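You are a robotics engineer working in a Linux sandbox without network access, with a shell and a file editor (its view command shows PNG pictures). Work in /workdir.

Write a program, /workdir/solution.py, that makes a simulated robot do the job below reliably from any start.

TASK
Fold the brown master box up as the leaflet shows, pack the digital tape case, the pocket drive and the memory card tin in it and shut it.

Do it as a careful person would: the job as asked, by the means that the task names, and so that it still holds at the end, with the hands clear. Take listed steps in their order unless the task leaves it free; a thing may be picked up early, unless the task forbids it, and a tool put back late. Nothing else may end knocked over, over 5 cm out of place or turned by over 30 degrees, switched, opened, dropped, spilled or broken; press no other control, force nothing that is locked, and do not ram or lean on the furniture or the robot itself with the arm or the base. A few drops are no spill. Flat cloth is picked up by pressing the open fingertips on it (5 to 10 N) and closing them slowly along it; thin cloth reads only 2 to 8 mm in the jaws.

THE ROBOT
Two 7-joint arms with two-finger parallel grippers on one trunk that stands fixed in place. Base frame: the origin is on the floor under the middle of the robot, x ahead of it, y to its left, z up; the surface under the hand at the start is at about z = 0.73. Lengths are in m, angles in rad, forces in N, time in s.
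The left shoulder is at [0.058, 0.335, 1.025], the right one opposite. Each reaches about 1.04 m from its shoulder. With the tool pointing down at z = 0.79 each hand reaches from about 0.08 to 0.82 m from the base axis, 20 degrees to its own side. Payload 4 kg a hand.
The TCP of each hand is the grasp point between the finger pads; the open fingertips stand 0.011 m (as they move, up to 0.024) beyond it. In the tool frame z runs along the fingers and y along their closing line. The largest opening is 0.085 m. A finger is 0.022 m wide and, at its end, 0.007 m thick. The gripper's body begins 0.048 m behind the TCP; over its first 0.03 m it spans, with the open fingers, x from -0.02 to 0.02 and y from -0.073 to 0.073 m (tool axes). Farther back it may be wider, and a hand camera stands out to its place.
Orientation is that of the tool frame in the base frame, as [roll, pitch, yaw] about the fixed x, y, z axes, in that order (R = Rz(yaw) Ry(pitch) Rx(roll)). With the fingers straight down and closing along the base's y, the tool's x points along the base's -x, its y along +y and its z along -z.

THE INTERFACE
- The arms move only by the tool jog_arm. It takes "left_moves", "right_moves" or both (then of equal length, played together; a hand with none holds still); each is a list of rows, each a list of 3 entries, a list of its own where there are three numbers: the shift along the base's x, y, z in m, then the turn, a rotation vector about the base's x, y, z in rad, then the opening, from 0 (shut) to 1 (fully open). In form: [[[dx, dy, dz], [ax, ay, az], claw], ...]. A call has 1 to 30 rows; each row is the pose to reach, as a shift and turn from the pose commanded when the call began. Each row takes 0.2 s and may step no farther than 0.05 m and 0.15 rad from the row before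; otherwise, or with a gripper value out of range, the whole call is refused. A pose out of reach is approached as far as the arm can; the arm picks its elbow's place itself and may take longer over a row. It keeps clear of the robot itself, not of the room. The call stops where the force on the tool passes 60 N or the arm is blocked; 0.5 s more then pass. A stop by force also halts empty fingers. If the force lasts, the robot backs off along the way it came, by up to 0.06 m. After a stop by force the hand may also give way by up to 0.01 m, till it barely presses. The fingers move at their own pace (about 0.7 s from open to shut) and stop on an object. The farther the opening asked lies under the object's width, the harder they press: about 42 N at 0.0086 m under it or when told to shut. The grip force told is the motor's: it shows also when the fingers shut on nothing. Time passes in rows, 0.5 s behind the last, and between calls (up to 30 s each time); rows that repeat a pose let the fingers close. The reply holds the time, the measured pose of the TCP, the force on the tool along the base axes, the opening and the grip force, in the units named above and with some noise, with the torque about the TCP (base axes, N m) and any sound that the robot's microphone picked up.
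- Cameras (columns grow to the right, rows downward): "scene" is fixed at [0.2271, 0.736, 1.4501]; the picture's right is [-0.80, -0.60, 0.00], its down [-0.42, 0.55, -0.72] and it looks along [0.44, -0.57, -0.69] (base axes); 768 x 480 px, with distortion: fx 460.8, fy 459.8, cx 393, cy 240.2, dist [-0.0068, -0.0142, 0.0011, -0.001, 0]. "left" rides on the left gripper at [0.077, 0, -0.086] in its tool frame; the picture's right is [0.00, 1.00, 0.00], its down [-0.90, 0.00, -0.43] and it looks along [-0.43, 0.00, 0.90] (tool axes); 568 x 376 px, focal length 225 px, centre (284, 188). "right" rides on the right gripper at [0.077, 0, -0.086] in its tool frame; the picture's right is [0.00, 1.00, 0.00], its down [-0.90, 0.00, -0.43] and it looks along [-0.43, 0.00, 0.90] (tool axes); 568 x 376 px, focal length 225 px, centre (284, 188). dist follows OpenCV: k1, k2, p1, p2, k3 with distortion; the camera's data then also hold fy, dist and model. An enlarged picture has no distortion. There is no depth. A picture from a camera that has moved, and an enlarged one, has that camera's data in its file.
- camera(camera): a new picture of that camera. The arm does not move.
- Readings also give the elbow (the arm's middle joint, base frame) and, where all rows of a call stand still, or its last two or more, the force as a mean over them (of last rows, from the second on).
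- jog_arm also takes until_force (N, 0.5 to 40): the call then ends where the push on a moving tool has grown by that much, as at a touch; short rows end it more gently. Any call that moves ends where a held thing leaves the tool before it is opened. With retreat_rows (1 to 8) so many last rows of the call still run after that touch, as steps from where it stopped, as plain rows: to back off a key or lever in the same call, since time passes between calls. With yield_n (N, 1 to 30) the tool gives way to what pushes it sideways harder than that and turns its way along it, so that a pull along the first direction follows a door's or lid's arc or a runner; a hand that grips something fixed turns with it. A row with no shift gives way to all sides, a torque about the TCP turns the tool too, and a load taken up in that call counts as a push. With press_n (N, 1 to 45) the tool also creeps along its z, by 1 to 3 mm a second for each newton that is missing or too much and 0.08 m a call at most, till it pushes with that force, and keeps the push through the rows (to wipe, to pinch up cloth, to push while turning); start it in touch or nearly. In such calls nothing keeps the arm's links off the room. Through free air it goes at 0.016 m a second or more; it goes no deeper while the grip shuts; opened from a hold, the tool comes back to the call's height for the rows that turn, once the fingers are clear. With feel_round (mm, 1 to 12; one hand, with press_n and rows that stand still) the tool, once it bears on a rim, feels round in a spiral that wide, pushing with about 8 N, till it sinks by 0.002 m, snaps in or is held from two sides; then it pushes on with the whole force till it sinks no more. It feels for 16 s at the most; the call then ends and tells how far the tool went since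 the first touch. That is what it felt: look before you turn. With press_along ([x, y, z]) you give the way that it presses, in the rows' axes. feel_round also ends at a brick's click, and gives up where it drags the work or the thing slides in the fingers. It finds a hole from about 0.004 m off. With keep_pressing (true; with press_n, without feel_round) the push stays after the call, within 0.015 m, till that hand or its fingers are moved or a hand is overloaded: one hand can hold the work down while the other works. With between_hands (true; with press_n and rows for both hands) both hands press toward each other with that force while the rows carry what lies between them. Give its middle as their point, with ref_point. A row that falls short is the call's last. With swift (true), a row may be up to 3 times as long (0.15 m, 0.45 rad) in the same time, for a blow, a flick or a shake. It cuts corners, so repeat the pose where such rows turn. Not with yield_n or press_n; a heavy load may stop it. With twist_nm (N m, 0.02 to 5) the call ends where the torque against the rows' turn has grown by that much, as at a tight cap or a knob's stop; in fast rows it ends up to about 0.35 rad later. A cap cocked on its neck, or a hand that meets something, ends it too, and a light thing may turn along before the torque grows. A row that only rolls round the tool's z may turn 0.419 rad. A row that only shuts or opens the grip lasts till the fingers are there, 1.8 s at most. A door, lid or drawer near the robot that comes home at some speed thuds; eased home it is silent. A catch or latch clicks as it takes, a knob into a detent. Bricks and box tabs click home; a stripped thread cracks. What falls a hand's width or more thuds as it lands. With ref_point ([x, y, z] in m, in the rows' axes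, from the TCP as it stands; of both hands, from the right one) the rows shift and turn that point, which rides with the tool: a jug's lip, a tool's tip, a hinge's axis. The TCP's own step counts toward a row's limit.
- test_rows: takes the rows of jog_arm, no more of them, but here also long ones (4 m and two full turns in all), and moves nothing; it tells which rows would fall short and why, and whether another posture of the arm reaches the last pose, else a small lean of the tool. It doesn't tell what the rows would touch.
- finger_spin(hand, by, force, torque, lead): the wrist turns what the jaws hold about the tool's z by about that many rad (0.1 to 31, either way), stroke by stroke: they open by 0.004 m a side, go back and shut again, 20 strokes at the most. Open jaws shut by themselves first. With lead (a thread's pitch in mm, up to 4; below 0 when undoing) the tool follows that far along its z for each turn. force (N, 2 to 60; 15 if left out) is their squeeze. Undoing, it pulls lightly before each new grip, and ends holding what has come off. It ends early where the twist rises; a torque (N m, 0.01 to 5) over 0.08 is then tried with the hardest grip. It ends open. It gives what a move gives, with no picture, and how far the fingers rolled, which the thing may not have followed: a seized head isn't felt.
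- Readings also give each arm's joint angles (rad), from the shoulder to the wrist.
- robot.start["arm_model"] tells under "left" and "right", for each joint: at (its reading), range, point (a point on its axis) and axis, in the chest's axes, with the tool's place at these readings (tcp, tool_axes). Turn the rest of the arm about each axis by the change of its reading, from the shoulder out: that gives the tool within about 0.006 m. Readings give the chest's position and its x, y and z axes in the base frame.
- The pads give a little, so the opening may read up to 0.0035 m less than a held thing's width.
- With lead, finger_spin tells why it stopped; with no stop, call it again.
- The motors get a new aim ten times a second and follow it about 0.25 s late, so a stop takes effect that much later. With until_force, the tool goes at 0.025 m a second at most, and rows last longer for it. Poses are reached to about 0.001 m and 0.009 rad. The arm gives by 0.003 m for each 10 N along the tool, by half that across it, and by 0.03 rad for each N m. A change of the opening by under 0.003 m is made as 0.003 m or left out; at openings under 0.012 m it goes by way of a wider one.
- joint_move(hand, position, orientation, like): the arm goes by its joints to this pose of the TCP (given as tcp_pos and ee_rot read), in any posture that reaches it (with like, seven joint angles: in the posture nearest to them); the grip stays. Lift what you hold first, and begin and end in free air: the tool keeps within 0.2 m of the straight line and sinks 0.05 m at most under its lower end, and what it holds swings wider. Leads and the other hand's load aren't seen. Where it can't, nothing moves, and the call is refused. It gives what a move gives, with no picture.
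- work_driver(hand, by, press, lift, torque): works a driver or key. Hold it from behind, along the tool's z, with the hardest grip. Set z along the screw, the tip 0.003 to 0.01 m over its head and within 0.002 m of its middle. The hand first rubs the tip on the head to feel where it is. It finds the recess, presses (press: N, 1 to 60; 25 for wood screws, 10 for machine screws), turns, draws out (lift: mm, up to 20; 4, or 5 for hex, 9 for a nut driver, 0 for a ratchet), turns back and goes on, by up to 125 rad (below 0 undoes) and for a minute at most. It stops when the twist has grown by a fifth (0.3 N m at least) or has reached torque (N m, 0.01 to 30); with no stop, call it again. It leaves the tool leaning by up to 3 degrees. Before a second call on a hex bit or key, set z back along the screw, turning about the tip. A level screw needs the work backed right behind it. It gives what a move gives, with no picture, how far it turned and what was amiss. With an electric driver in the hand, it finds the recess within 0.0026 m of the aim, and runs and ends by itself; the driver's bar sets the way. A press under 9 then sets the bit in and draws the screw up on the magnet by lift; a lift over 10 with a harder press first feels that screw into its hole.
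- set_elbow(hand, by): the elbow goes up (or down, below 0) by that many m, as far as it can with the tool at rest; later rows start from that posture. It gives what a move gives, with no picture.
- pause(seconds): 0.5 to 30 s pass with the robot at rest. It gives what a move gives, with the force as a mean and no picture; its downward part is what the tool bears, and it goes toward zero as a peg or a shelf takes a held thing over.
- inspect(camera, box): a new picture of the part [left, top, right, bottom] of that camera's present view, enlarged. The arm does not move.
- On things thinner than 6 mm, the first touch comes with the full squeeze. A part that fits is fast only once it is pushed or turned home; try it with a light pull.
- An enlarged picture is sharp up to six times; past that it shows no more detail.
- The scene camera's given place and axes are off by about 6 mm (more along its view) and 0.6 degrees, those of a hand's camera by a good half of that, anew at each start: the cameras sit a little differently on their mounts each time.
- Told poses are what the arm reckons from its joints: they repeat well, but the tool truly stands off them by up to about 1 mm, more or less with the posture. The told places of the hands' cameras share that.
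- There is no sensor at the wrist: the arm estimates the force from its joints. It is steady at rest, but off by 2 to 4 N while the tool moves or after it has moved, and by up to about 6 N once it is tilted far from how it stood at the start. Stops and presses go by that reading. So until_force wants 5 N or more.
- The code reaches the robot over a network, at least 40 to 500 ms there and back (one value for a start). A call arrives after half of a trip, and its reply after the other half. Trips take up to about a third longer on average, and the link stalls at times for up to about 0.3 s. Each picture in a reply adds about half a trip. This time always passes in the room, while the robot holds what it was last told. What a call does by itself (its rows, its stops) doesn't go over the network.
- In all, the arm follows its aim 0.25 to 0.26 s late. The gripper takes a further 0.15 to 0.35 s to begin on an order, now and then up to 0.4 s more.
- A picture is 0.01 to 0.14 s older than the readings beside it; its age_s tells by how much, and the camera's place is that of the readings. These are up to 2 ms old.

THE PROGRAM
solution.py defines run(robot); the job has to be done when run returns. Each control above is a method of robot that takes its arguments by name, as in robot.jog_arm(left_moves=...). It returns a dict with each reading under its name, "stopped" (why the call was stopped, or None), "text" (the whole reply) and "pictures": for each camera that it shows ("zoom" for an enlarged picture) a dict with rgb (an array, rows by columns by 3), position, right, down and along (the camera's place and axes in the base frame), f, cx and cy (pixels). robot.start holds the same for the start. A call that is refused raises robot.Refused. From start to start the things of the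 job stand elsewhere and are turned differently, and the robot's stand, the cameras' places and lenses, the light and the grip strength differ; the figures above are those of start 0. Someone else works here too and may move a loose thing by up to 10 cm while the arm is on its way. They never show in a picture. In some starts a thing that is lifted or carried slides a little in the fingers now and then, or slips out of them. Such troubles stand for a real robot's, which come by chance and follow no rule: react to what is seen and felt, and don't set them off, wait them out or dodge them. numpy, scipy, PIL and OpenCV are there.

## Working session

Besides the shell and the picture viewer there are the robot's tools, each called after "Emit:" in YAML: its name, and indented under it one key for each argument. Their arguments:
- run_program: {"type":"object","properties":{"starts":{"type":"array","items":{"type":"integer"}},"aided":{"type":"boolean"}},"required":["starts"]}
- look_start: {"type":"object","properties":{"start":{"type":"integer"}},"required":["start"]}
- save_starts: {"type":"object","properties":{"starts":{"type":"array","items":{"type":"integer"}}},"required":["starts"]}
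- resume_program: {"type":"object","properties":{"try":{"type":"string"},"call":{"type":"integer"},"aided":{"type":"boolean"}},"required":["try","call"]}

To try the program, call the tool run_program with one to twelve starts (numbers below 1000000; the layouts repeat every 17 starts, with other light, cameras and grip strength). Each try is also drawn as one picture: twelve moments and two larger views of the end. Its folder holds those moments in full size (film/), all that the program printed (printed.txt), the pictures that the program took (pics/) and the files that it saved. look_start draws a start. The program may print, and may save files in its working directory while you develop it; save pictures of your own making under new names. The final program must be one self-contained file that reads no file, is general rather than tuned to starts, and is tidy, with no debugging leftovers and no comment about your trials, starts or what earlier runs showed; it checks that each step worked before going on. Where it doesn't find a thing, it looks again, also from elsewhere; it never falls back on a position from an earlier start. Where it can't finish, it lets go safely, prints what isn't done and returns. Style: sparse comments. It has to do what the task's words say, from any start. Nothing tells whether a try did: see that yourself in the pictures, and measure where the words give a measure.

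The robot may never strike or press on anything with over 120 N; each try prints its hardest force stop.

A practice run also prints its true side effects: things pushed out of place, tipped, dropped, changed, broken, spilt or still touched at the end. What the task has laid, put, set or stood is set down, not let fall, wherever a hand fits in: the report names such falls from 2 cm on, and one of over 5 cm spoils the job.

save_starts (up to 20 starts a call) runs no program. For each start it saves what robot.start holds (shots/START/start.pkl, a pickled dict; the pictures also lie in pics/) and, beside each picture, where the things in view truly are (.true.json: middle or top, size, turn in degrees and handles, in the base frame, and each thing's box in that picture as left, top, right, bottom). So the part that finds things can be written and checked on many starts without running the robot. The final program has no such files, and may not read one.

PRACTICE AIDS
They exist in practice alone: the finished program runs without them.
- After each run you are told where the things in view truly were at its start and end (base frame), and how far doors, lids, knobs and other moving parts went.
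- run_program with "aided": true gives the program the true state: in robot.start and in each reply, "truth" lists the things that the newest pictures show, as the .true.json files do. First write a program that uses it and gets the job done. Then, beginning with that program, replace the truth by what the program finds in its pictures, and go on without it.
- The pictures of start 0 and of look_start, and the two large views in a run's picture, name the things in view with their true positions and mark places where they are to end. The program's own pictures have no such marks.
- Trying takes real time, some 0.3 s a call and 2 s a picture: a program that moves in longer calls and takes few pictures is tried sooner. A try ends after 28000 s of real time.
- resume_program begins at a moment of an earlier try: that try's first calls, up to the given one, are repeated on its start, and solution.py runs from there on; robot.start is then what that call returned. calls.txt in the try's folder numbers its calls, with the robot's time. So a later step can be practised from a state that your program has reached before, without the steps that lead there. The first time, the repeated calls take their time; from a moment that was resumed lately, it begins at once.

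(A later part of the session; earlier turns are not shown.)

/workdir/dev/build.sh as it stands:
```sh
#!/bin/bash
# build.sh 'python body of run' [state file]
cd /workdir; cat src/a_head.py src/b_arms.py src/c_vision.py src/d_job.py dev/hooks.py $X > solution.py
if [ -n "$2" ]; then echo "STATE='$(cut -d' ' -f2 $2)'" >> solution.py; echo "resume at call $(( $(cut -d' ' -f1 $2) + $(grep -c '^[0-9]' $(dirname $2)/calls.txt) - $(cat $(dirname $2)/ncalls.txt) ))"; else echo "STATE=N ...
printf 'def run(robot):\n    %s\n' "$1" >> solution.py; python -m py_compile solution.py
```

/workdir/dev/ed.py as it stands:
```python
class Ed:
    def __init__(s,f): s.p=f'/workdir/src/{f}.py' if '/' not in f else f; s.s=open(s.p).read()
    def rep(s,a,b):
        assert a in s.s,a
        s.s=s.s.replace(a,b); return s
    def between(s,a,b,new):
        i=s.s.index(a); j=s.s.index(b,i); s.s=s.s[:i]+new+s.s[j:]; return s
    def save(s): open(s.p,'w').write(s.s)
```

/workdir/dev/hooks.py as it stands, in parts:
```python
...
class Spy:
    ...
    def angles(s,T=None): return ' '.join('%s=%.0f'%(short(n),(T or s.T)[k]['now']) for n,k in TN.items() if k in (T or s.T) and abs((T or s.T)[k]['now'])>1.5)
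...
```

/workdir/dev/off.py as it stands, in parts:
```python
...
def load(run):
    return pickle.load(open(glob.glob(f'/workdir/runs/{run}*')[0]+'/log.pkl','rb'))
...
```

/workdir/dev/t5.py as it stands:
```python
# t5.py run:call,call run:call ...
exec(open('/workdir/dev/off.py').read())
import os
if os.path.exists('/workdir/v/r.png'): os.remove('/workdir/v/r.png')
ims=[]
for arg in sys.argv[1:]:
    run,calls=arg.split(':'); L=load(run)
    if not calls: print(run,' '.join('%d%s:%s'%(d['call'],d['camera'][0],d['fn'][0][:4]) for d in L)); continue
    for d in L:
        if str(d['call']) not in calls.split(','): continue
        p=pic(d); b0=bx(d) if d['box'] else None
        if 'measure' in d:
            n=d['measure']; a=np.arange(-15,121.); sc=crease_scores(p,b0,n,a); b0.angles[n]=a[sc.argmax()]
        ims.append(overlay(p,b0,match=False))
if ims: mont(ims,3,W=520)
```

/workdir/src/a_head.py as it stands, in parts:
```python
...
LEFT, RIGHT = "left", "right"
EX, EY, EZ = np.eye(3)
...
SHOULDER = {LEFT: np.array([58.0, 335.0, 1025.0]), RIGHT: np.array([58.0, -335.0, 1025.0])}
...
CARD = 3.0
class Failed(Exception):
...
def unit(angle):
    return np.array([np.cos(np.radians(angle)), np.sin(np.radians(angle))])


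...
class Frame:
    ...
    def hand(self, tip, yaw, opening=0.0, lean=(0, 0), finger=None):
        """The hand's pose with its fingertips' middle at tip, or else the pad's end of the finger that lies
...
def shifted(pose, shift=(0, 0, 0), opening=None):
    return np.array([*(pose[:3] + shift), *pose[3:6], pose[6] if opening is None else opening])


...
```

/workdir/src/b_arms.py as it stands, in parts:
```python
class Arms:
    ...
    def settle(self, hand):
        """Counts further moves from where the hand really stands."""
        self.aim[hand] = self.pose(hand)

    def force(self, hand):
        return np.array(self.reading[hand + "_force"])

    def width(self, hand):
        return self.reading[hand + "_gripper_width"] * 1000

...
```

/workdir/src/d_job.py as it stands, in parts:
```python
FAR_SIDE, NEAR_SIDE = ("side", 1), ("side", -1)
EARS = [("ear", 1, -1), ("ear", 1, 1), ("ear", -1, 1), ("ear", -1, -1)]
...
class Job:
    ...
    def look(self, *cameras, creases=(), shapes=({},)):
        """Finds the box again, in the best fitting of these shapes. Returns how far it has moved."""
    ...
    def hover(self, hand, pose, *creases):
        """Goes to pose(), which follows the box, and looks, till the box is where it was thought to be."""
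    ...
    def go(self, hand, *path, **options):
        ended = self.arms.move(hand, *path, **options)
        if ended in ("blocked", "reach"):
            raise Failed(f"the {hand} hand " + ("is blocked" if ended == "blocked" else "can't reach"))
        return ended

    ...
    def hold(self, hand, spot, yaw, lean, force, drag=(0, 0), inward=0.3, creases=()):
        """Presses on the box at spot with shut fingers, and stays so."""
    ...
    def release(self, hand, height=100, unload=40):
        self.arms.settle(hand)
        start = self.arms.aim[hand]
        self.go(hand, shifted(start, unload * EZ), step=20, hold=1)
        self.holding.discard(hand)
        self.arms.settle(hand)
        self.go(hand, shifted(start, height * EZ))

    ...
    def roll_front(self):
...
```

Emit:
resume_program:
  try: "054_start6"
  call: 150
  aided: true

```text
start 6: the program ran to its end; ended at 330 s after 58 calls; force stops 0; side effects: none; picture: runs/055_start6/film.png
truly, at the start (base frame, m): brown master box middle [0.66, 0.211, 0.731], turned 20.0 degrees; digital tape case middle [0.524, -0.097, 0.747], turned 88.0 degrees; brown master box inside top [0.66, 0.213, 0.733], turned 20.0 degrees; pocket drive middle [0.612, -0.1, 0.747], turned 88.0 degrees; memory card tin middle [0.7, -0.103, 0.747], turned 88.0 degrees; masters board middle [0.612, -0.1, 0.734], turned 88.0 degrees; brown master box left back ear middle [0.506, 0.275, 0.731], turned to 0.0 degrees (shut 90.0, open 0.0); brown master box left side middle [0.545, 0.169, 0.731], turned to 0.0 degrees (shut 90.0, open 0.0); brown master box left lid wing middle [0.478, 0.384, 0.731], turned to 0.0 degrees (shut 90.0, open 0.0); brown master box left front ear middle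 [0.583, 0.063, 0.731], turned to -0.0 degrees (shut 90.0, open 0.0); brown master box back wall middle [0.622, 0.318, 0.731], turned to -0.0 degrees (shut 90.0, open 0.0); brown master box lid middle [0.585, 0.419, 0.731], turned to 0.0 degrees (shut 90.0, open 0.0); brown master box inner wall middle [0.719, 0.049, 0.731], turned to -0.0 degrees (shut 90.0, open 0.0); brown master box wall top middle [0.709, 0.077, 0.731], turned to -0.0 degrees (shut 90.0, open 0.0); brown master box front wall middle [0.699, 0.105, 0.731], turned to -0.0 degrees (shut 90.0, open 0.0); brown master box lid flap middle [0.549, 0.516, 0.731], turned to 0.0 degrees (shut 90.0, open 0.0)
truly, at the end (base frame, m): brown master box middle [0.549, 0.201, 0.732], turned -1.0 degrees; digital tape case middle [0.524, -0.097, 0.747], turned 88.0 degrees; brown master box inside top [0.549, 0.203, 0.733], turned -1.0 degrees; pocket drive middle [0.612, -0.1, 0.747], turned 88.0 degrees; memory card tin middle [0.7, -0.103, 0.747], turned 88.0 degrees; brown master box left side middle [0.452, 0.204, 0.758], turned to 89.0 degrees (shut 90.0, open 0.0); brown master box left back ear middle [0.483, 0.289, 0.759], turned to 83.8 degrees (shut 90.0, open 0.0); brown master box wall top middle [0.547, 0.118, 0.785], turned to 86.2 degrees (shut 90.0, open 0.0); brown master box left front ear middle [0.48, 0.12, 0.759], turned to 89.6 degrees (shut 90.0, open 0.0); brown master box inner wall middle [0.547, 0.122, 0.759], turned to 93.0 degrees (shut 90.0, open 0.0); brown master box front wall middle [0.547, 0.115, 0.758], turned to 89.5 degrees (shut 90.0, open 0.0); masters board middle [0.612, -0.1, 0.734], turned 88.0 degrees; brown master box back wall middle [0.552, 0.315, 0.732], turned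 to -0.1 degrees (shut 90.0, open 0.0); brown master box right back ear middle [0.619, 0.286, 0.759], turned to 83.6 degrees (shut 90.0, open 0.0); brown master box right side middle [0.646, 0.199, 0.758], turned to 89.0 degrees (shut 90.0, open 0.0); brown master box left lid wing middle [0.442, 0.429, 0.732], turned to 0.0 degrees (shut 90.0, open 0.0)
truly, parts that move: brown master box left back ear turns from 90 (shut) to 0 (open) degrees: 0 at the start, -18.8 to 142.9 on the way, 83.8 at the end; brown master box left side turns from 90 (shut) to 0 (open) degrees: 0 at the start, 0 to 143 on the way, 89 at the end; brown master box left lid wing turns from 90 (shut) to 0 (open) degrees: 0 at the start, 0 to 0 on the way, 0 at the end; brown master box left front ear turns from 90 (shut) to 0 (open) degrees: -0 at the start, -18.8 to 143.5 on the way, 89.6 at the end; brown master box back wall turns from 90 (shut) to 0 (open) degrees: -0 at the start, -2.2 to 0.1 on the way, -0.1 at the end; brown master box lid turns from 90 (shut) to 0 (open) degrees: 0 at the start, 0 to 0.1 on the way, 0 at the end; brown master box inner wall turns from 90 (shut) to 0 (open) degrees: -0 at the start, -1 to 121.2 on the way, 93 at the end; brown master box wall top turns from 90 (shut) to 0 (open) degrees: -0 at the start, -0.1 to 86.2 on the way, 86.2 at the end
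2 l [  0  66 124] F[ 2 -0 -0] box 541 201 -1 FW=0 WT=20 IW=3 RS=84 LS=84 RFE=84 LFE=84 
5 l [-1 67 30] F[ 1 -3 -3] box 541 201 -1 FW=0 WT=20 IW=3 RS=84 LS=84 RFE=84 LFE=84 
7 l [-2 67 24] F[ 4 -2 24] box 541 201 -1 FW=0 WT=20 IW=3 RS=84 LS=84 RFE=84 LFE=84 
9 r [  -0 -222  106] F[ 0 -0 -0] box 541 201 -1 FW=0 WT=20 IW=3 RS=84 LS=84 RFE=84 LFE=84 
12 r [  -0 -229   50] F[-0 -1 -1] box 541 201 -1 FW=0 WT=20 IW=3 RS=84 LS=84 RFE=84 LFE=84 
14 r [   0 -212   25] F[-1 -3  1] box 541 201 -1 FW=1 WT=20 IW=3 RS=84 LS=84 RFE=84 LFE=84 
16 r [  -0 -100  117] F[-0 -2  0] box 541 201 -1 FW=70 WT=36 IW=10 RS=83 LS=84 RFE=86 LFE=86 
18 r [  0 -73  78] F[-1 -3  5] box 541 201 -1 FW=91 WT=58 IW=24 RS=83 LS=83 RFE=99 LFE=99 
20 r [  1 -76  52] F[-2 -1  6] box 541 201 -1 FW=89 WT=46 IW=101 RS=85 LS=86 RFE=89 LFE=89 
22 r [  1 -81  51] F[-0 -3  7] box 541 201 -1 FW=90 WT=51 IW=112 RS=87 LS=87 RFE=90 LFE=90 
24 r [  1 -85  49] F[ 1 -4  5] box 541 201 -1 FW=90 WT=59 IW=121 RS=88 LS=88 RFE=90 LFE=90 
26 r [ -1 -85  47] F[-0  0  1] box 541 201 -1 FW=90 WT=57 IW=121 RS=88 LS=88 RFE=90 LFE=90 
 ! 27 LT 29 r [ 24 -83  38] F[-6  1 -1] box 544 202 0 FW=90 WT=57 IW=120 RS=88 LS=88 RFE=90 LFE=90 
30 r [ 24 -83  38] F[-6  1 -1] box 544 202 0 FW=90 WT=58 IW=120 RS=88 LS=88 RFE=90 LFE=90 
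32 r [ 24 -83  38] F[-5 -1  0] box 544 202 0 FW=90 WT=59 IW=120 RS=88 LS=88 RFE=90 LFE=90 
34 l [-6 66 50] F[ 2  0 -3] box 548 203 -1 FW=90 WT=60 IW=120 RS=88 LS=88 RFE=90 LFE=90 
36 l [ -0  66 125] F[ 1 -3 -2] box 548 203 -1 FW=90 WT=60 IW=120 RS=88 LS=88 RFE=90 LFE=90 
38 l [-66 -71  89] F[ 2 -1  1] box 549 202 -1 FW=90 WT=60 IW=119 RS=88 LS=88 RFE=90 LFE=90 
40 l [-66 -72  82] F[ 1 -0  0] box 548 203 -1 FW=90 WT=60 IW=119 RS=88 LS=88 RFE=90 LFE=90 
42 l [-66 -72  81] F[-1  0  8] box 548 203 -1 FW=90 WT=60 IW=119 RS=88 LS=88 RFE=90 LFE=90 
44 l [-66 -73  81] F[-3  1 17] box 548 203 -1 FW=90 WT=61 IW=119 RS=88 LS=88 RFE=90 LFE=90 
46 l [-66 -73  80] F[-4  2 24] box 548 203 -1 FW=90 WT=61 IW=118 RS=88 LS=88 RFE=90 LFE=90 
48 l [-66 -73  80] F[-6  3 33] box 548 203 -1 FW=90 WT=62 IW=117 RS=88 LS=88 RFE=90 LFE=90 
 ! 50  click, click51 r [ 25 -82  48] F[-3  1  0] box 549 202 -1 FW=90 WT=84 IW=95 RS=89 LS=89 RFE=90 LFE=90 
53 r [  25 -215  174] F[-2  0 -2] box 549 201 -1 FW=90 WT=86 IW=93 RS=89 LS=89 RFE=90 LFE=90 
55 l [-66  10 171] F[ 0 -2 -2] box 549 201 -1 FW=90 WT=86 IW=93 RS=89 LS=89 RFE=90 LFE=90 
END FW=90 WT=86 IW=93 LS=89 LFE=90 LBE=84 RS=89 RFE=90 RBE=84
```

```bash
cd /workdir; sed -n 151,185p runs/054_start6/calls.txt | tr '\n' ';' | sed 's/jog_arm/j/g'; echo; sed -n 151,180p runs/054_start4/calls.txt | tr '\n' ';' | sed 's/jog_arm/j/g'; ls runs/054_start6/film; python dev/t5.py 054_start6: | tr ' ' '\n' | awk -F'[lrs]:' '$1>148 && $1<200' | tr '\n' ' '; python - <<'E'
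exec(open('/workdir/dev/off.py').read())
s=Spy.__new__(Spy)
for d in load('054_start6'):
    if 150<d['call']<196: t=d['truth'].get('brown master box'); print(d['call'],d['camera'],t and (t['centre'],t['yaw']),s.angles(d['truth']))
E
```

```text
151 268.1 s j;152 268.3 s camera;153 269.9 s j;154 272.0 s j;155 273.9 s j;156 274.0 s camera;157 275.6 s j;158 277.4 s j;159 281.5 s j;160 284.8 s j;161 288.2 s j;162 289.1 s j;163 291.4 s j;164 293.4 s j;165 295.5 s j;166 297.9 s j;167 298.8 s j;168 300.9 s j;169 302.1 s j;170 303.2 s j;171 307.3 s j;172 308.8 s j;173 310.1 s j;174 311.4 s j;175 312.7 s j;176 313.9 s j;177 317.6 s pause;178 319.5 s j;179 321.4 s j;180 322.9 s j;181 324.0 s j;182 325.1 s j;183 326.5 s j;184 329.6 s j;185 329.8 s camera;
151 257.6 s j;152 261.7 s j;153 265.0 s j;154 267.4 s j;155 268.9 s j;156 271.6 s j;157 273.0 s j;158 274.5 s j;159 276.5 s j;160 277.8 s j;161 278.8 s j;162 283.0 s j;163 284.4 s j;164 285.7 s j;165 286.9 s j;166 288.2 s j;167 289.5 s j;168 293.1 s pause;169 295.0 s j;170 297.0 s j;171 299.4 s j;172 300.5 s pause;173 302.5 s j;174 306.1 s j;175 308.0 s j;176 308.1 s camera;177 310.1 s j;178 312.1 s j;179 315.1 s j;180 317.3 s j;00_0s.png
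01_24s.png
02_60s.png
03_90s.png
04_115s.png
05_140s.png
06_192s.png
07_227s.png
08_274s.png
09_338s.png
10_455s.png
11_485s.png
152l:look 156r:look 185l:look 187l:look 191r:look 192l:look 193s:look 152 left ([0.541, 0.201, 0.732], -1.0) WT=20 IW=3 LS=84 LFE=84 LBE=84 RS=84 RFE=84 RBE=84
156 right ([0.541, 0.201, 0.731], -1.0) WT=20 IW=3 LS=84 LFE=84 LBE=84 RS=84 RBE=84
185 left ([0.55, 0.201, 0.732], -1.0) FW=52 WT=38 IW=71 LFE=84 LBE=84 RFE=84
187 left ([0.55, 0.201, 0.732], -1.0) FW=52 WT=38 IW=71 LS=84 LFE=84 LBE=84 RS=84 RFE=84 RBE=84
191 right ([0.55, 0.201, 0.731], -1.0) FW=52 WT=38 IW=71 LS=84 LFE=84 LBE=84 RS=84 RBE=84
192 left ([0.55, 0.201, 0.731], -1.0) FW=52 WT=38 IW=71 LS=84 LFE=84 LBE=84 RS=84 RBE=84
193 scene ([0.55, 0.201, 0.731], -1.0) FW=52 WT=38 IW=71 LS=84 LFE=84 LBE=84 RS=84 RBE=84
```

```bash
cd /workdir; cat > solution.py <<'E'
import numpy as np
def run(robot):
    def say(tag,r):
        T={t['name'][17:]:t.get('now') for t in robot.camera(camera='scene')['truth']}
        print(tag,r.get('heard'),r['stopped'],'w%.1f'%(r['right_gripper_width']*1e3),r['right_grasp_force'],'L',r['left_force'],'R',r['right_force'],[T.get(k) for k in('front wall','wall top','inner wall')])
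    say('start',robot.pause(seconds=0.5))
    Z=[0,0,0]
    say('open10',robot.jog_arm(right_moves=[[Z,Z,10/85]]*8))
    say('shut7',robot.jog_arm(right_moves=[[Z,Z,7/85]]*8))
    say('press',robot.jog_arm(left_moves=[[[0,0,-0.002],Z,0]]+[[[0,0,-0.004],Z,0]]*4))
    say('open10',robot.jog_arm(right_moves=[[Z,Z,10/85]]*8))
    say('open13',robot.jog_arm(right_moves=[[Z,Z,13/85]]*8))
E
```

```text
(no output)
```

Emit:
resume_program:
  try: "054_start6"
  call: 177
  aided: true

```text
start 6: the program ran to its end; ended at 332 s after 12 calls; force stops 0; side effects: masterbox roll is still touched; masterbox inner is still touched; picture: runs/056_start6/film.png
truly, at the start (base frame, m): brown master box middle [0.66, 0.211, 0.731], turned 20.0 degrees; digital tape case middle [0.524, -0.097, 0.747], turned 88.0 degrees; brown master box inside top [0.66, 0.213, 0.733], turned 20.0 degrees; pocket drive middle [0.612, -0.1, 0.747], turned 88.0 degrees; memory card tin middle [0.7, -0.103, 0.747], turned 88.0 degrees; masters board middle [0.612, -0.1, 0.734], turned 88.0 degrees; brown master box left back ear middle [0.506, 0.275, 0.731], turned to 0.0 degrees (shut 90.0, open 0.0); brown master box left side middle [0.545, 0.169, 0.731], turned to 0.0 degrees (shut 90.0, open 0.0); brown master box left lid wing middle [0.478, 0.384, 0.731], turned to 0.0 degrees (shut 90.0, open 0.0); brown master box left front ear middle [0.583, 0.063, 0.731], turned to -0.0 degrees (shut 90.0, open 0.0); brown master box back wall middle [0.622, 0.318, 0.731], turned to -0.0 degrees (shut 90.0, open 0.0); brown master box lid middle [0.585, 0.419, 0.731], turned to 0.0 degrees (shut 90.0, open 0.0); brown master box inner wall middle [0.719, 0.049,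 0.731], turned to -0.0 degrees (shut 90.0, open 0.0); brown master box wall top middle [0.709, 0.077, 0.731], turned to -0.0 degrees (shut 90.0, open 0.0); brown master box front wall middle [0.699, 0.105, 0.731], turned to -0.0 degrees (shut 90.0, open 0.0); brown master box lid flap middle [0.549, 0.516, 0.731], turned to 0.0 degrees (shut 90.0, open 0.0)
truly, at the end (base frame, m): brown master box middle [0.55, 0.201, 0.732], turned -1.0 degrees; digital tape case middle [0.524, -0.097, 0.747], turned 88.0 degrees; brown master box inside top [0.551, 0.202, 0.733], turned -1.0 degrees; pocket drive middle [0.612, -0.1, 0.747], turned 88.0 degrees; memory card tin middle [0.7, -0.103, 0.747], turned 88.0 degrees; brown master box inner wall middle [0.549, 0.121, 0.758], turned to 88.7 degrees (shut 90.0, open 0.0); brown master box front wall middle [0.549, 0.114, 0.758], turned to 89.5 degrees (shut 90.0, open 0.0); brown master box wall top middle [0.549, 0.117, 0.784], turned to 91.8 degrees (shut 90.0, open 0.0); brown master box left front ear middle [0.482, 0.118, 0.758], turned to 89.6 degrees (shut 90.0, open 0.0); brown master box right front ear middle [0.617, 0.116, 0.758], turned to 89.6 degrees (shut 90.0, open 0.0); brown master box left side middle [0.454, 0.202, 0.758], turned to 89.4 degrees (shut 90.0, open 0.0); brown master box right side middle [0.647, 0.199, 0.758], turned to 89.4 degrees (shut 90.0, open 0.0); brown master box left back ear middle [0.484, 0.288, 0.759], turned to 83.8 degrees (shut 90.0, open 0.0); brown master box right back ear middle [0.619, 0.286, 0.759], turned to 83.6 degrees (shut 90.0, open 0.0); brown master box back wall middle [0.552, 0.314, 0.732], turned to -0.2 degrees (shut 90.0, open 0.0); masters board middle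 [0.612, -0.1, 0.734], turned 88.0 degrees
truly, parts that move: brown master box left back ear turns from 90 (shut) to 0 (open) degrees: 0 at the start, 0 to 83.9 on the way, 83.8 at the end; brown master box left side turns from 90 (shut) to 0 (open) degrees: 0 at the start, 0 to 89.4 on the way, 89.4 at the end; brown master box left lid wing turns from 90 (shut) to 0 (open) degrees: 0 at the start, 0 to 0 on the way, 0 at the end; brown master box left front ear turns from 90 (shut) to 0 (open) degrees: -0 at the start, -0 to 98.5 on the way, 89.6 at the end; brown master box back wall turns from 90 (shut) to 0 (open) degrees: -0 at the start, -0.8 to -0 on the way, -0.2 at the end; brown master box lid turns from 90 (shut) to 0 (open) degrees: 0 at the start, 0 to 0.2 on the way, 0.1 at the end; brown master box inner wall turns from 90 (shut) to 0 (open) degrees: -0 at the start, -0 to 121.1 on the way, 88.7 at the end; brown master box wall top turns from 90 (shut) to 0 (open) degrees: -0 at the start, -0 to 91.8 on the way, 91.8 at the end
start None None w9.2 16.5 L [-4.6, 3.3, 29.0] R [4.0, -2.4, -1.8] [90.3, 64.0, 115.8]
open10 None None w10.9 4.6 L [-4.0, 3.3, 27.5] R [-0.9, -3.5, 1.7] [89.8, 69.8, 108.0]
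shut7 None None w9.2 18.0 L [-3.4, 3.9, 26.6] R [-1.8, -2.9, 0.3] [89.9, 71.8, 108.3]
press None None w9.5 18.3 L [-4.7, 4.9, 34.3] R [-1.1, -2.8, -0.3] [89.9, 74.4, 105.9]
open10 click, click None w10.4 0.0 L [-2.7, 3.8, 29.9] R [-1.5, -0.1, -0.5] [89.5, 90.8, 89.7]
open13 None None w13.6 0.1 L [-2.9, 3.7, 29.7] R [-1.4, 0.5, -0.2] [89.5, 91.7, 88.8]
```

```bash
cd /workdir; python - <<'E'
exec(open('dev/ed.py').read())
e=Ed('d_job')
e.between('    def roll_front(self):','    # Step 6: rocked back','''    def roll_front(self):
        """Pushes the front wall upright, takes the inner wall over the ears and pinches the two together."""
        def at(y, z, lean, opening, x=0):
            return self.box.hand((x, y, z), 0, opening, (0, -lean), (0, 1))

        def plough(angle):
            lean = np.interp(angle, (17, 90), (35, 15))
            rim = (-86.5, 1.5) + 109 * unit(180 - angle)
            return at(*(rim - 16 * unit(90 + lean) - 11 * unit(lean)), lean, 0)

        if self.box.angles["front"]:
            shapes = [dict(front=front, top=top, inner=inner)
                      for front, top, inner in ((3, 20, 3), (25, 25, 6), (45, 25, 10), (50, 38, 70), (90, 88, 91))]
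            self.look(LEFT, creases=("front", "inner"), shapes=shapes)
            if self.box.angles["front"] > 80:
                return
        self.hold(LEFT, (0, 55, CARD), 180, (0, 30), 25)
        self.hover(RIGHT, lambda: at(-215, 85, 20, 0))
        self.box.angles["front"] = max(self.box.angles["front"], 1)
        if self.box.angles["inner"] > 55:
            self.go(RIGHT, at(-170, 100, 35, 52), at(-105, 72, 35, 52), hold=1)
            self.go(RIGHT, at(-52, 77, 35, 52), at(-44, 58, 12, 52), step=5, hold=1)
        else:
            self.go(RIGHT, at(-215, 50, 20, 0), at(-215, 30, 35, 0), hold=1)
            self.go(RIGHT, at(-212, 5, 35, 0), at(-197, 5, 35, 0), step=10)
            self.go(RIGHT, *map(plough, range(15, 91, 5)), hold=1)
            self.go(RIGHT, at(-73, 87, 15, 25), at(-53, 79, 14, 52), at(-46, 68, 13, 52), at(-44, 58, 12, 52),
                    step=5, hold=1)
        self.box.angles.update(front=50, top=38, inner=70)
        self.go(RIGHT, at(-45, 48, 10, 45), at(-49, 39, 8, 39.5), at(-55, 31, 6, 33), at(-61.2, 26, 4, 27), step=4, hold=1)
        self.go(RIGHT, at(-72.4, 21.3, 0, 16), step=3, hold=2)
        self.go(RIGHT, at(-80, 21, 0, 7), step=3, hold=5)
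        if not 7.5 < self.arms.width(RIGHT) < 13:
            raise Failed("the inner wall doesn't fold over")
        self.go(RIGHT, at(-80, 21, 0, 10), hold=3)
        self.go(RIGHT, at(-78.2, 14, 0, 10, 25), step=10, hold=1)
        self.go(RIGHT, at(-79.7, 14, 0, 7, 25), hold=4)
        self.holding.add(RIGHT)
        self.release(LEFT)
        locked = self.press_tabs()
        self.go(RIGHT, at(-68, 24, 0, 30, 25), step=4, hold=3)
        self.holding.discard(RIGHT)
        self.go(RIGHT, at(-68, 100, 0, 30, 25), at(-200, 150, 0, 30, 25))
        self.go(LEFT, shifted(self.arms.aim[LEFT], 50 * EZ), self.box.hand((-60, 0, 150), 270, 0, (-15, 25)))
        if not locked:
            raise Failed("the tabs don't click home")
        self.box.angles.update(dict.fromkeys([*EARS[::3], FAR_SIDE, NEAR_SIDE, "front"], 89), top=86, inner=94)

    def press_tabs(self):
        """Presses on the wall's top. The right hand's pinch is eased in turns, as its friction holds the wall up."""
        def at(y, z):
            return self.box.hand((-60, y, z), 270, 0, (-15, 25))

        def pinch(opening):
            self.go(RIGHT, shifted(self.arms.aim[RIGHT], opening=opening), hold=6)

        wanted = self.arms.clicks + 2
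        self.go(LEFT, self.box.hand((-50, 40, 100), 225, 0, (0, 25)), at(-70, 95), at(-82, 68), hold=1)
        self.go(LEFT, at(-82, 48), step=2, hold=1)
        height = 48
        for _ in range(6):
            if self.arms.force(LEFT)[2] < 42 and height > 36:
                height -= 3
            self.go(LEFT, at(-82, height), step=2, hold=2)
            pinch(10)
            print(' F%.0f' % self.arms.force(LEFT)[2], end='')
            if self.arms.clicks >= wanted:
                return True
            pinch(7)
        return False

''').save()
h=Ed('dev/hooks.py')
h.save()
E
dev/build.sh 'job,spy=drive(robot,[lambda j,s:(j.box.angles.update(front=50,top=38,inner=70),j.look(LEFT),trace(j,s,"scene",("front","top","inner"))),lambda j,s:j.roll_front()],STATE)' runs/054_start6/state_lift_front.txt
python - <<'E'
s=open('/workdir/solution.py').read()
s=s.replace("(j.box.angles.update(front=50","(j.arms.aim[LEFT].__setitem__(5,200),j.arms.aim[RIGHT].__setitem__(5,0),[j.arms.settle(h) for h in SHOULDER],j.box.angles.update(front=50")
open('/workdir/solution.py','w').write(s)
E
```

```text
resume at call 150
```

Emit:
resume_program:
  try: "054_start6"
  call: 184
  aided: true

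```text
start 6: the program ran to its end; ended at 383 s after 51 calls; force stops 0; side effects: none; picture: runs/057_start6/film.png
truly, at the start (base frame, m): brown master box middle [0.66, 0.211, 0.731], turned 20.0 degrees; digital tape case middle [0.524, -0.097, 0.747], turned 88.0 degrees; brown master box inside top [0.66, 0.213, 0.733], turned 20.0 degrees; pocket drive middle [0.612, -0.1, 0.747], turned 88.0 degrees; memory card tin middle [0.7, -0.103, 0.747], turned 88.0 degrees; masters board middle [0.612, -0.1, 0.734], turned 88.0 degrees; brown master box left back ear middle [0.506, 0.275, 0.731], turned to 0.0 degrees (shut 90.0, open 0.0); brown master box left side middle [0.545, 0.169, 0.731], turned to 0.0 degrees (shut 90.0, open 0.0); brown master box left lid wing middle [0.478, 0.384, 0.731], turned to 0.0 degrees (shut 90.0, open 0.0); brown master box left front ear middle [0.583, 0.063, 0.731], turned to -0.0 degrees (shut 90.0, open 0.0); brown master box back wall middle [0.622, 0.318, 0.731], turned to -0.0 degrees (shut 90.0, open 0.0); brown master box lid middle [0.585, 0.419, 0.731], turned to 0.0 degrees (shut 90.0, open 0.0); brown master box inner wall middle [0.719, 0.049, 0.731], turned to -0.0 degrees (shut 90.0, open 0.0); brown master box wall top middle [0.709, 0.077, 0.731], turned to -0.0 degrees (shut 90.0, open 0.0); brown master box front wall middle [0.699, 0.105, 0.731], turned to -0.0 degrees (shut 90.0, open 0.0); brown master box lid flap middle [0.549, 0.516, 0.731], turned to 0.0 degrees (shut 90.0, open 0.0)
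truly, at the end (base frame, m): brown master box middle [0.554, 0.2, 0.732], turned -1.0 degrees; digital tape case middle [0.524, -0.097, 0.747], turned 88.0 degrees; brown master box inside top [0.554, 0.202, 0.733], turned -1.0 degrees; pocket drive middle [0.612, -0.1, 0.747], turned 88.0 degrees; memory card tin middle [0.7, -0.103, 0.747], turned 88.0 degrees; brown master box left side middle [0.457, 0.203, 0.758], turned to 88.8 degrees (shut 90.0, open 0.0); brown master box left back ear middle [0.489, 0.288, 0.759], turned to 83.8 degrees (shut 90.0, open 0.0); brown master box wall top middle [0.552, 0.117, 0.785], turned to 82.6 degrees (shut 90.0, open 0.0); brown master box left front ear middle [0.485, 0.119, 0.759], turned to 89.6 degrees (shut 90.0, open 0.0); brown master box inner wall middle [0.552, 0.121, 0.759], turned to 96.6 degrees (shut 90.0, open 0.0); brown master box front wall middle [0.552, 0.114, 0.758], turned to 89.5 degrees (shut 90.0, open 0.0); masters board middle [0.612, -0.1, 0.734], turned 88.0 degrees; brown master box back wall middle [0.557, 0.314, 0.732], turned to -0.1 degrees (shut 90.0, open 0.0); brown master box right back ear middle [0.624, 0.285, 0.759], turned to 83.6 degrees (shut 90.0, open 0.0); brown master box right side middle [0.651, 0.198, 0.758], turned to 88.8 degrees (shut 90.0, open 0.0); brown master box left lid wing middle [0.447, 0.428, 0.732], turned to 0.0 degrees (shut 90.0, open 0.0)
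truly, parts that move: brown master box left back ear turns from 90 (shut) to 0 (open) degrees: 0 at the start, 0 to 83.8 on the way, 83.8 at the end; brown master box left side turns from 90 (shut) to 0 (open) degrees: 0 at the start, 0 to 88.8 on the way, 88.8 at the end; brown master box left lid wing turns from 90 (shut) to 0 (open) degrees: 0 at the start, 0 to 0 on the way, 0 at the end; brown master box left front ear turns from 90 (shut) to 0 (open) degrees: -0 at the start, -0 to 91.5 on the way, 89.6 at the end; brown master box back wall turns from 90 (shut) to 0 (open) degrees: -0 at the start, -0.8 to -0 on the way, -0.1 at the end; brown master box lid turns from 90 (shut) to 0 (open) degrees: 0 at the start, 0 to 0.1 on the way, 0 at the end; brown master box inner wall turns from 90 (shut) to 0 (open) degrees: -0 at the start, -0 to 119.8 on the way, 96.6 at the end; brown master box wall top turns from 90 (shut) to 0 (open) degrees: -0 at the start, -0 to 82.6 on the way, 82.6 at the end
6 l [  0  67 124] F[ 1 -2 -3] box 550 201 -1 FW=52 WT=38 IW=71 
9 l [-1 67 29] F[ 3 -1 -1] box 550 201 -1 FW=52 WT=38 IW=71 
11 l [-2 67 24] F[ 3 -3 26] box 550 201 -1 FW=52 WT=38 IW=71 
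13 r [  -1 -223  108] F[-1 -0  1] box 550 201 -1 FW=52 WT=38 IW=71 
16 r [  -0 -138   74] F[-0 -1 -0] box 550 201 -1 FW=52 WT=38 IW=71 
18 r [  0 -74  73] F[-1 -3  0] box 550 201 -1 FW=80 WT=38 IW=70 
20 r [ -0 -75  58] F[-4 -4 12] box 550 201 -1 FW=90 WT=36 IW=103 
22 r [  0 -79  55] F[-3 -4 11] box 550 201 -1 FW=89 WT=46 IW=113 
24 r [  0 -83  52] F[-3 -5  9] box 550 201 -1 FW=90 WT=60 IW=120 
26 r [ -2 -83  45] F[-1  2  0] box 550 201 -1 FW=90 WT=59 IW=119 
28 r [ 22 -82  38] F[-4 -0  2] box 551 201 -1 FW=90 WT=60 IW=119 
30 r [ 23 -83  38] F[-6 -2  2] box 551 201 -1 FW=90 WT=60 IW=119 
32 l [-6 68 50] F[ 2 -3 -3] box 554 201 -1 FW=90 WT=60 IW=119 
34 l [ -2  68 126] F[ 3 -1 -3] box 554 201 -1 FW=90 WT=61 IW=119 
36 l [-66 -71  89] F[ 2  0 -2] box 554 200 -1 FW=90 WT=61 IW=119 
38 l [-66 -73  81] F[-3  1 22] box 554 201 -1 FW=90 WT=62 IW=118 
40 l [-66 -73  80] F[-5  1 28] box 554 201 -1 FW=90 WT=65 IW=115 
 ! 41  click, click42 r [ 25 -83  38] F[-2 -1 -1] box 554 200 -1 FW=90 WT=82 IW=97 
 F2444 r [ 25 -83  47] F[-3 -2 -2] box 554 200 -1 FW=90 WT=82 IW=97 
46 r [  24 -215  174] F[-1 -1 -1] box 554 200 -1 FW=90 WT=83 IW=97 
48 l [-67  10 172] F[ 0 -2 -2] box 554 200 -1 FW=90 WT=83 IW=97 
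END FW=90 WT=83 IW=97 LS=89 LFE=90 LBE=84 RS=89 RFE=90 RBE=84
```

```bash
cd /workdir; ls; wc -l src/*; ls runs | tail -20
```

```text
__pycache__
dev
keep
pics
runs
shots
solution.py
src
start0
v
  172 src/a_head.py
   95 src/b_arms.py
  279 src/c_vision.py
  750 src/d_job.py
   21 src/e_run.py
 1317 total
048_start2
049_start2
050_start9
051_start9
052_start12
052_start15
052_start5
053_start0
053_start15
053_start5
053_start9
054_start0
054_start15
054_start3
054_start4
054_start6
054_start7
055_start6
056_start6
057_start6
```

```bash
cd /workdir; cat src/a_head.py src/b_arms.py
```

```text
"""Folds the mailer box by its leaflet, packs the three masters and shuts it.

Lengths are in mm and angles in degrees, except at the robot's interface. The box frame has its origin on
the table under the middle of the base, X across the box and Y from the front wall toward the lid.
"""
import re

import cv2
import numpy as np
from scipy.spatial.transform import Rotation

LEFT, RIGHT = "left", "right"
EX, EY, EZ = np.eye(3)
DOWN = np.diag([-1.0, 1.0, -1.0])
SHOULDER = {LEFT: np.array([58.0, 335.0, 1025.0]), RIGHT: np.array([58.0, -335.0, 1025.0])}
WRIST_BEHIND_TCP, WRIST_REACH = 310.0, 722.0
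ELBOW_OUT = [-0.2, 0.55, -0.8, 1.45, 0.4, 1.35, 2.5]
FULL_OPENING = 85.0
TABLE_Z = 730.0
CARD = 3.0


class Failed(Exception):
    pass


def unit(angle):
    return np.array([np.cos(np.radians(angle)), np.sin(np.radians(angle))])


def turn(vector):
    return Rotation.from_rotvec(np.radians(vector)).as_matrix()


def turn_of(matrix):
    return np.degrees(Rotation.from_matrix(matrix).as_rotvec())


def yawed(angle):
    c, s = unit(angle)
    return np.array([[c, -s, 0], [s, c, 0], [0, 0, 1]])


def wrapped(angle, period=360):
    return (angle + period / 2) % period - period / 2


def mirrored(half):
    return half + [(-x, y) for x, y in reversed(half)]


def blank_panels():
    """name: (parent, point on the crease, direction away from the crease, outline in the flat blank)"""
    panels = {
        "base": (None, (0, 86.5), (0, -1), mirrored([(96.5, 86.5), (96.5, -86.5)])),
        "front": ("base", (0, -86.5), (0, -1), mirrored([(98.5, -86.5), (98.5, -140.2)])),
        "top": ("front", (0, -140.2), (0, -1), mirrored([(97, -140.2), (95, -146.7)])),
        "inner": ("top", (0, -146.7), (0, -1), mirrored([(93.8, -146.7), (91, -198.5)])),
        "back": (None, (0, 86.5), (0, 1), mirrored([(97, 86.5), (97, 140.2)])),
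        "lid": ("back", (0, 140.2), (0, 1), mirrored([(93, 140.2), (93, 301.3)])),
        "flap": ("lid", (0, 301.3), (0, 1), mirrored([(87.5, 301.3), (76, 347.5)])),
    }
    side = [(96.5, -83.5), (149, -83.5), (149, 83.5), (96.5, 83.5)]
    ear = [(99.5, 83.5), (148.3, 83.5), (148.3, 123.3), (138.3, 143.3), (99.5, 143.3)]
    wing = [(92, 147), (101, 148.5), (109.5, 154), (119, 164), (129, 178), (137.5, 195), (137.5, 279.5), (92, 296.4)]
    for sx in (-1, 1):
        panels["tab", sx] = ("inner", (0, -198.5), (0, -1),
                             [(sx * x, y) for x, y in ((36, -198.5), (71, -198.5), (70, -201.5), (37, -201.5))])
        panels["side", sx] = ("base", (sx * 96.5, 0), (sx, 0), [(sx * x, y) for x, y in side])
        panels["wing", sx] = ("lid", (sx * 91.5, 0), (sx, 0), [(sx * x, y) for x, y in wing])
        for sy in (-1, 1):
            panels["ear", sx, sy] = (("side", sx), (0, sy * 83.5), (0, sy), [(sx * x, sy * y) for x, y in ear])
    return panels


PANELS = blank_panels()


def outline_samples(outline, spacing=5.0):
    """Points along an outline, and the outline's direction at each."""
    corners = np.array([(*c, CARD / 2) for c in outline])
    points, along = [], []
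    for a, b in zip(corners, np.roll(corners, -1, 0)):
        length = np.linalg.norm(b - a)
        n = max(1, round(length / spacing))
        points += [a + (b - a) * (i + 0.5) / n for i in range(n)]
        along += [(b - a) / length] * n
    return np.array(points), np.array(along), corners


SAMPLES = {name: outline_samples(panel[3]) for name, panel in PANELS.items()}


class Frame:
    """A place and heading on the table."""

    def __init__(self, x, y, yaw, z=TABLE_Z):
        self.x, self.y, self.yaw, self.z = x, y, yaw, z

    def world(self, point):
        return np.asarray(point) @ yawed(self.yaw).T + (self.x, self.y, self.z)

    def local(self, point):
        return (np.asarray(point) - (self.x, self.y, self.z)) @ yawed(self.yaw)

    def hand(self, tip, yaw, opening=0.0, lean=(0, 0), finger=None):
        """The hand's pose with its fingertips' middle at tip, or else the pad's end of the finger that lies
        toward the direction finger. lean is how far the hand's body leans toward X and Y."""
        pose = np.array([0, 0, 0, *(yawed(self.yaw)[:2, :2] @ lean), yaw + self.yaw, opening], float)
        axes = tool_axes(pose)
        side = 0 if finger is None else np.sign(axes[:, 1] @ yawed(self.yaw) @ (*finger, 0))
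        pose[:3] = self.world(tip) - axes @ (0, side * opening / 2, finger_reach(opening))
        return pose


class Box(Frame):
    """The box as last seen: its frame and the angle of each crease ("base" is how far it is rocked back)."""

    def __init__(self, x, y, yaw, z=TABLE_Z, angles=None):
        super().__init__(x, y, yaw, z)
        self.angles = dict(angles or {name: 0.0 for name in PANELS})

    def changed(self, steps):
        box = Box(self.x, self.y, self.yaw, self.z, self.angles)
        for name, step in steps.items():
            if name in PANELS:
                box.angles[name] += step
            else:
                setattr(box, name, getattr(box, name) + step)
        return box

    def placements(self):
        placed = {None: (yawed(self.yaw), np.array([self.x, self.y, self.z]))}
        for name, (parent, point, out, _) in PANELS.items():
            axes, origin = placed[parent]
            if self.angles[name]:
                bend = cv2.Rodrigues(np.radians(self.angles[name]) * np.array([out[1], -out[0], 0.0]))[0]
                crease = np.array([*point, CARD / 2])
                axes, origin = axes @ bend, origin + axes @ (crease - bend @ crease)
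            placed[name] = axes, origin
        return placed


# A hand's pose is [x, y, z of the TCP, lean toward x, lean toward y, yaw (unwrapped), opening].
def tool_axes(pose):
    return turn((-pose[4], pose[3], 0)) @ yawed(pose[5]) @ DOWN


def finger_reach(opening):
    """How far the fingertips stand beyond the TCP."""
    return np.sqrt(57.15 ** 2 - (opening / 2 - 5.7) ** 2) - 32.67


def shifted(pose, shift=(0, 0, 0), opening=None):
    return np.array([*(pose[:3] + shift), *pose[3:6], pose[6] if opening is None else opening])


def wrist_offset(hand, pose):
    return pose[:3] - WRIST_BEHIND_TCP * tool_axes(pose)[:, 2] - SHOULDER[hand]


def in_reach(hand, pose):
    return np.linalg.norm(wrist_offset(hand, pose)) < WRIST_REACH


def raised(hand, pose, height):
    """The pose lifted, and drawn toward the shoulder where the arm would be too short."""
    x, y, z = wrist_offset(hand, pose) + height * EZ
    pull = max(0, 1 - np.sqrt(WRIST_REACH ** 2 - z * z) / np.hypot(x, y))
    return shifted(pose, (-pull * x, -pull * y, height))


class Arms:
    """Turns paths of poses into rows, and keeps the last reading."""

    def __init__(self, robot):
        self.robot = robot
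        self.reading = robot.start
        self.aim = {hand: np.zeros(7) for hand in SHOULDER}
        self.offset = {hand: np.zeros(3) for hand in SHOULDER}
        self.clicks = 0
        for hand in SHOULDER:
            self.aim[hand][6] = min(self.width(hand), FULL_OPENING)
            self.settle(hand)

    def pose(self, hand):
        axes = Rotation.from_euler("xyz", self.reading[hand + "_ee_rot"]).as_matrix()
        up = -axes[:, 2]
        lean = up[:2] * np.degrees(np.arccos(np.clip(up[2], -1, 1))) / max(np.linalg.norm(up[:2]), 1e-9)
        flat = turn((-lean[1], lean[0], 0)).T @ axes @ DOWN
        yaw = self.aim[hand][5] + wrapped(np.degrees(np.arctan2(flat[1, 0], flat[0, 0])) - self.aim[hand][5])
        place = np.multiply(self.reading[hand + "_tcp_pos"], 1000) + self.offset[hand]
        return np.array([*place, *lean, yaw, self.aim[hand][6]])

    def settle(self, hand):
        """Counts further moves from where the hand really stands."""
        self.aim[hand] = self.pose(hand)

    def force(self, hand):
        return np.array(self.reading[hand + "_force"])

    def width(self, hand):
        return self.reading[hand + "_gripper_width"] * 1000

    def note(self, reading):
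        self.reading = reading
        self.clicks += str(reading.get("heard") or "").count("click")

    def wait(self, seconds):
        self.note(self.robot.pause(seconds=seconds))

    def untwist(self, hand):
        """Brings an arm with its hand in free air into the posture that the paths are made for: elbow out."""
        joints = np.array(self.reading[hand + "_joint angles"])
        if joints[1] > 0 > joints[2] and joints[6] > 1.5:
            return
        place = [0.5, 0.2 if hand == LEFT else -0.2, 1.03]
        self.note(self.robot.joint_move(hand=hand, position=place, orientation=[np.pi, 0, np.pi], like=ELBOW_OUT))
        self.aim[hand][5] = 0
        self.settle(hand)

    def move(self, hand, *path, **options):
        return self.move_both({hand: path}, **options)

    def move_both(self, paths, step=45.0, hold=0, carrying=False, **options):
        """Returns None, or why the move ended early: "touch", "slip", "reach" or "blocked"."""
        hands = list(paths)
        last = np.array([self.aim[hand] for hand in hands])
        rows = []
        for i in range(max(map(len, paths.values()))):
            goal = np.array([paths[hand][min(i, len(paths[hand]) - 1)] for hand in hands])
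            change = goal - last
            swing = np.linalg.norm(change[:, 3:5], axis=1) + np.abs(change[:, 5])
            n = int(np.ceil(max(np.linalg.norm(change[:, :3], axis=1).max() / step, swing.max() / 8, 1) - 1e-6))
            rows += [last + change * (j + 1) / n for j in range(n)]
            last = goal
        rows += [last] * hold
        while rows:
            start = np.array([self.aim[hand] for hand in hands])
            batch = rows[:30]
            wide = [i for i, row in enumerate(batch) if np.abs(row - start)[:, 3:6].sum(1).max() > 165]
            batch = batch[:max(1, wide[0])] if wide else batch
            moves = {hand + "_moves": [self.row(start[k], row[k]) for row in batch] for k, hand in enumerate(hands)}
            self.note(self.robot.jog_arm(**moves, **options))
            stopped = self.reading["stopped"] or ""
            short = any("reach" in key for key in self.reading)
            found = re.search(r"row (\d+)", stopped)
            done = min(int(found.group(1)), len(batch)) if found else len(batch)
            for k, hand in enumerate(hands):
                self.aim[hand] = batch[done - 1][k].copy()
                if stopped or short:
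                    self.settle(hand)
            if "left the tool" in stopped and not carrying:
                return self.move_both({hand: [row[k] for row in rows[done - 1:]] for k, hand in enumerate(hands)},
                                      step=step, **options)
            if stopped or short:
                return ("slip" if "left the tool" in stopped else "touch" if "as was asked" in stopped
                        else "blocked" if stopped else "reach")
            rows = rows[len(batch):]
        return None

    @staticmethod
    def row(start, pose):
        spin = np.radians(turn_of(tool_axes(pose) @ tool_axes(start).T))
        return [((pose[:3] - start[:3]) / 1000).tolist(), spin.tolist(), float(np.clip(pose[6] / FULL_OPENING, 0, 1))]
```

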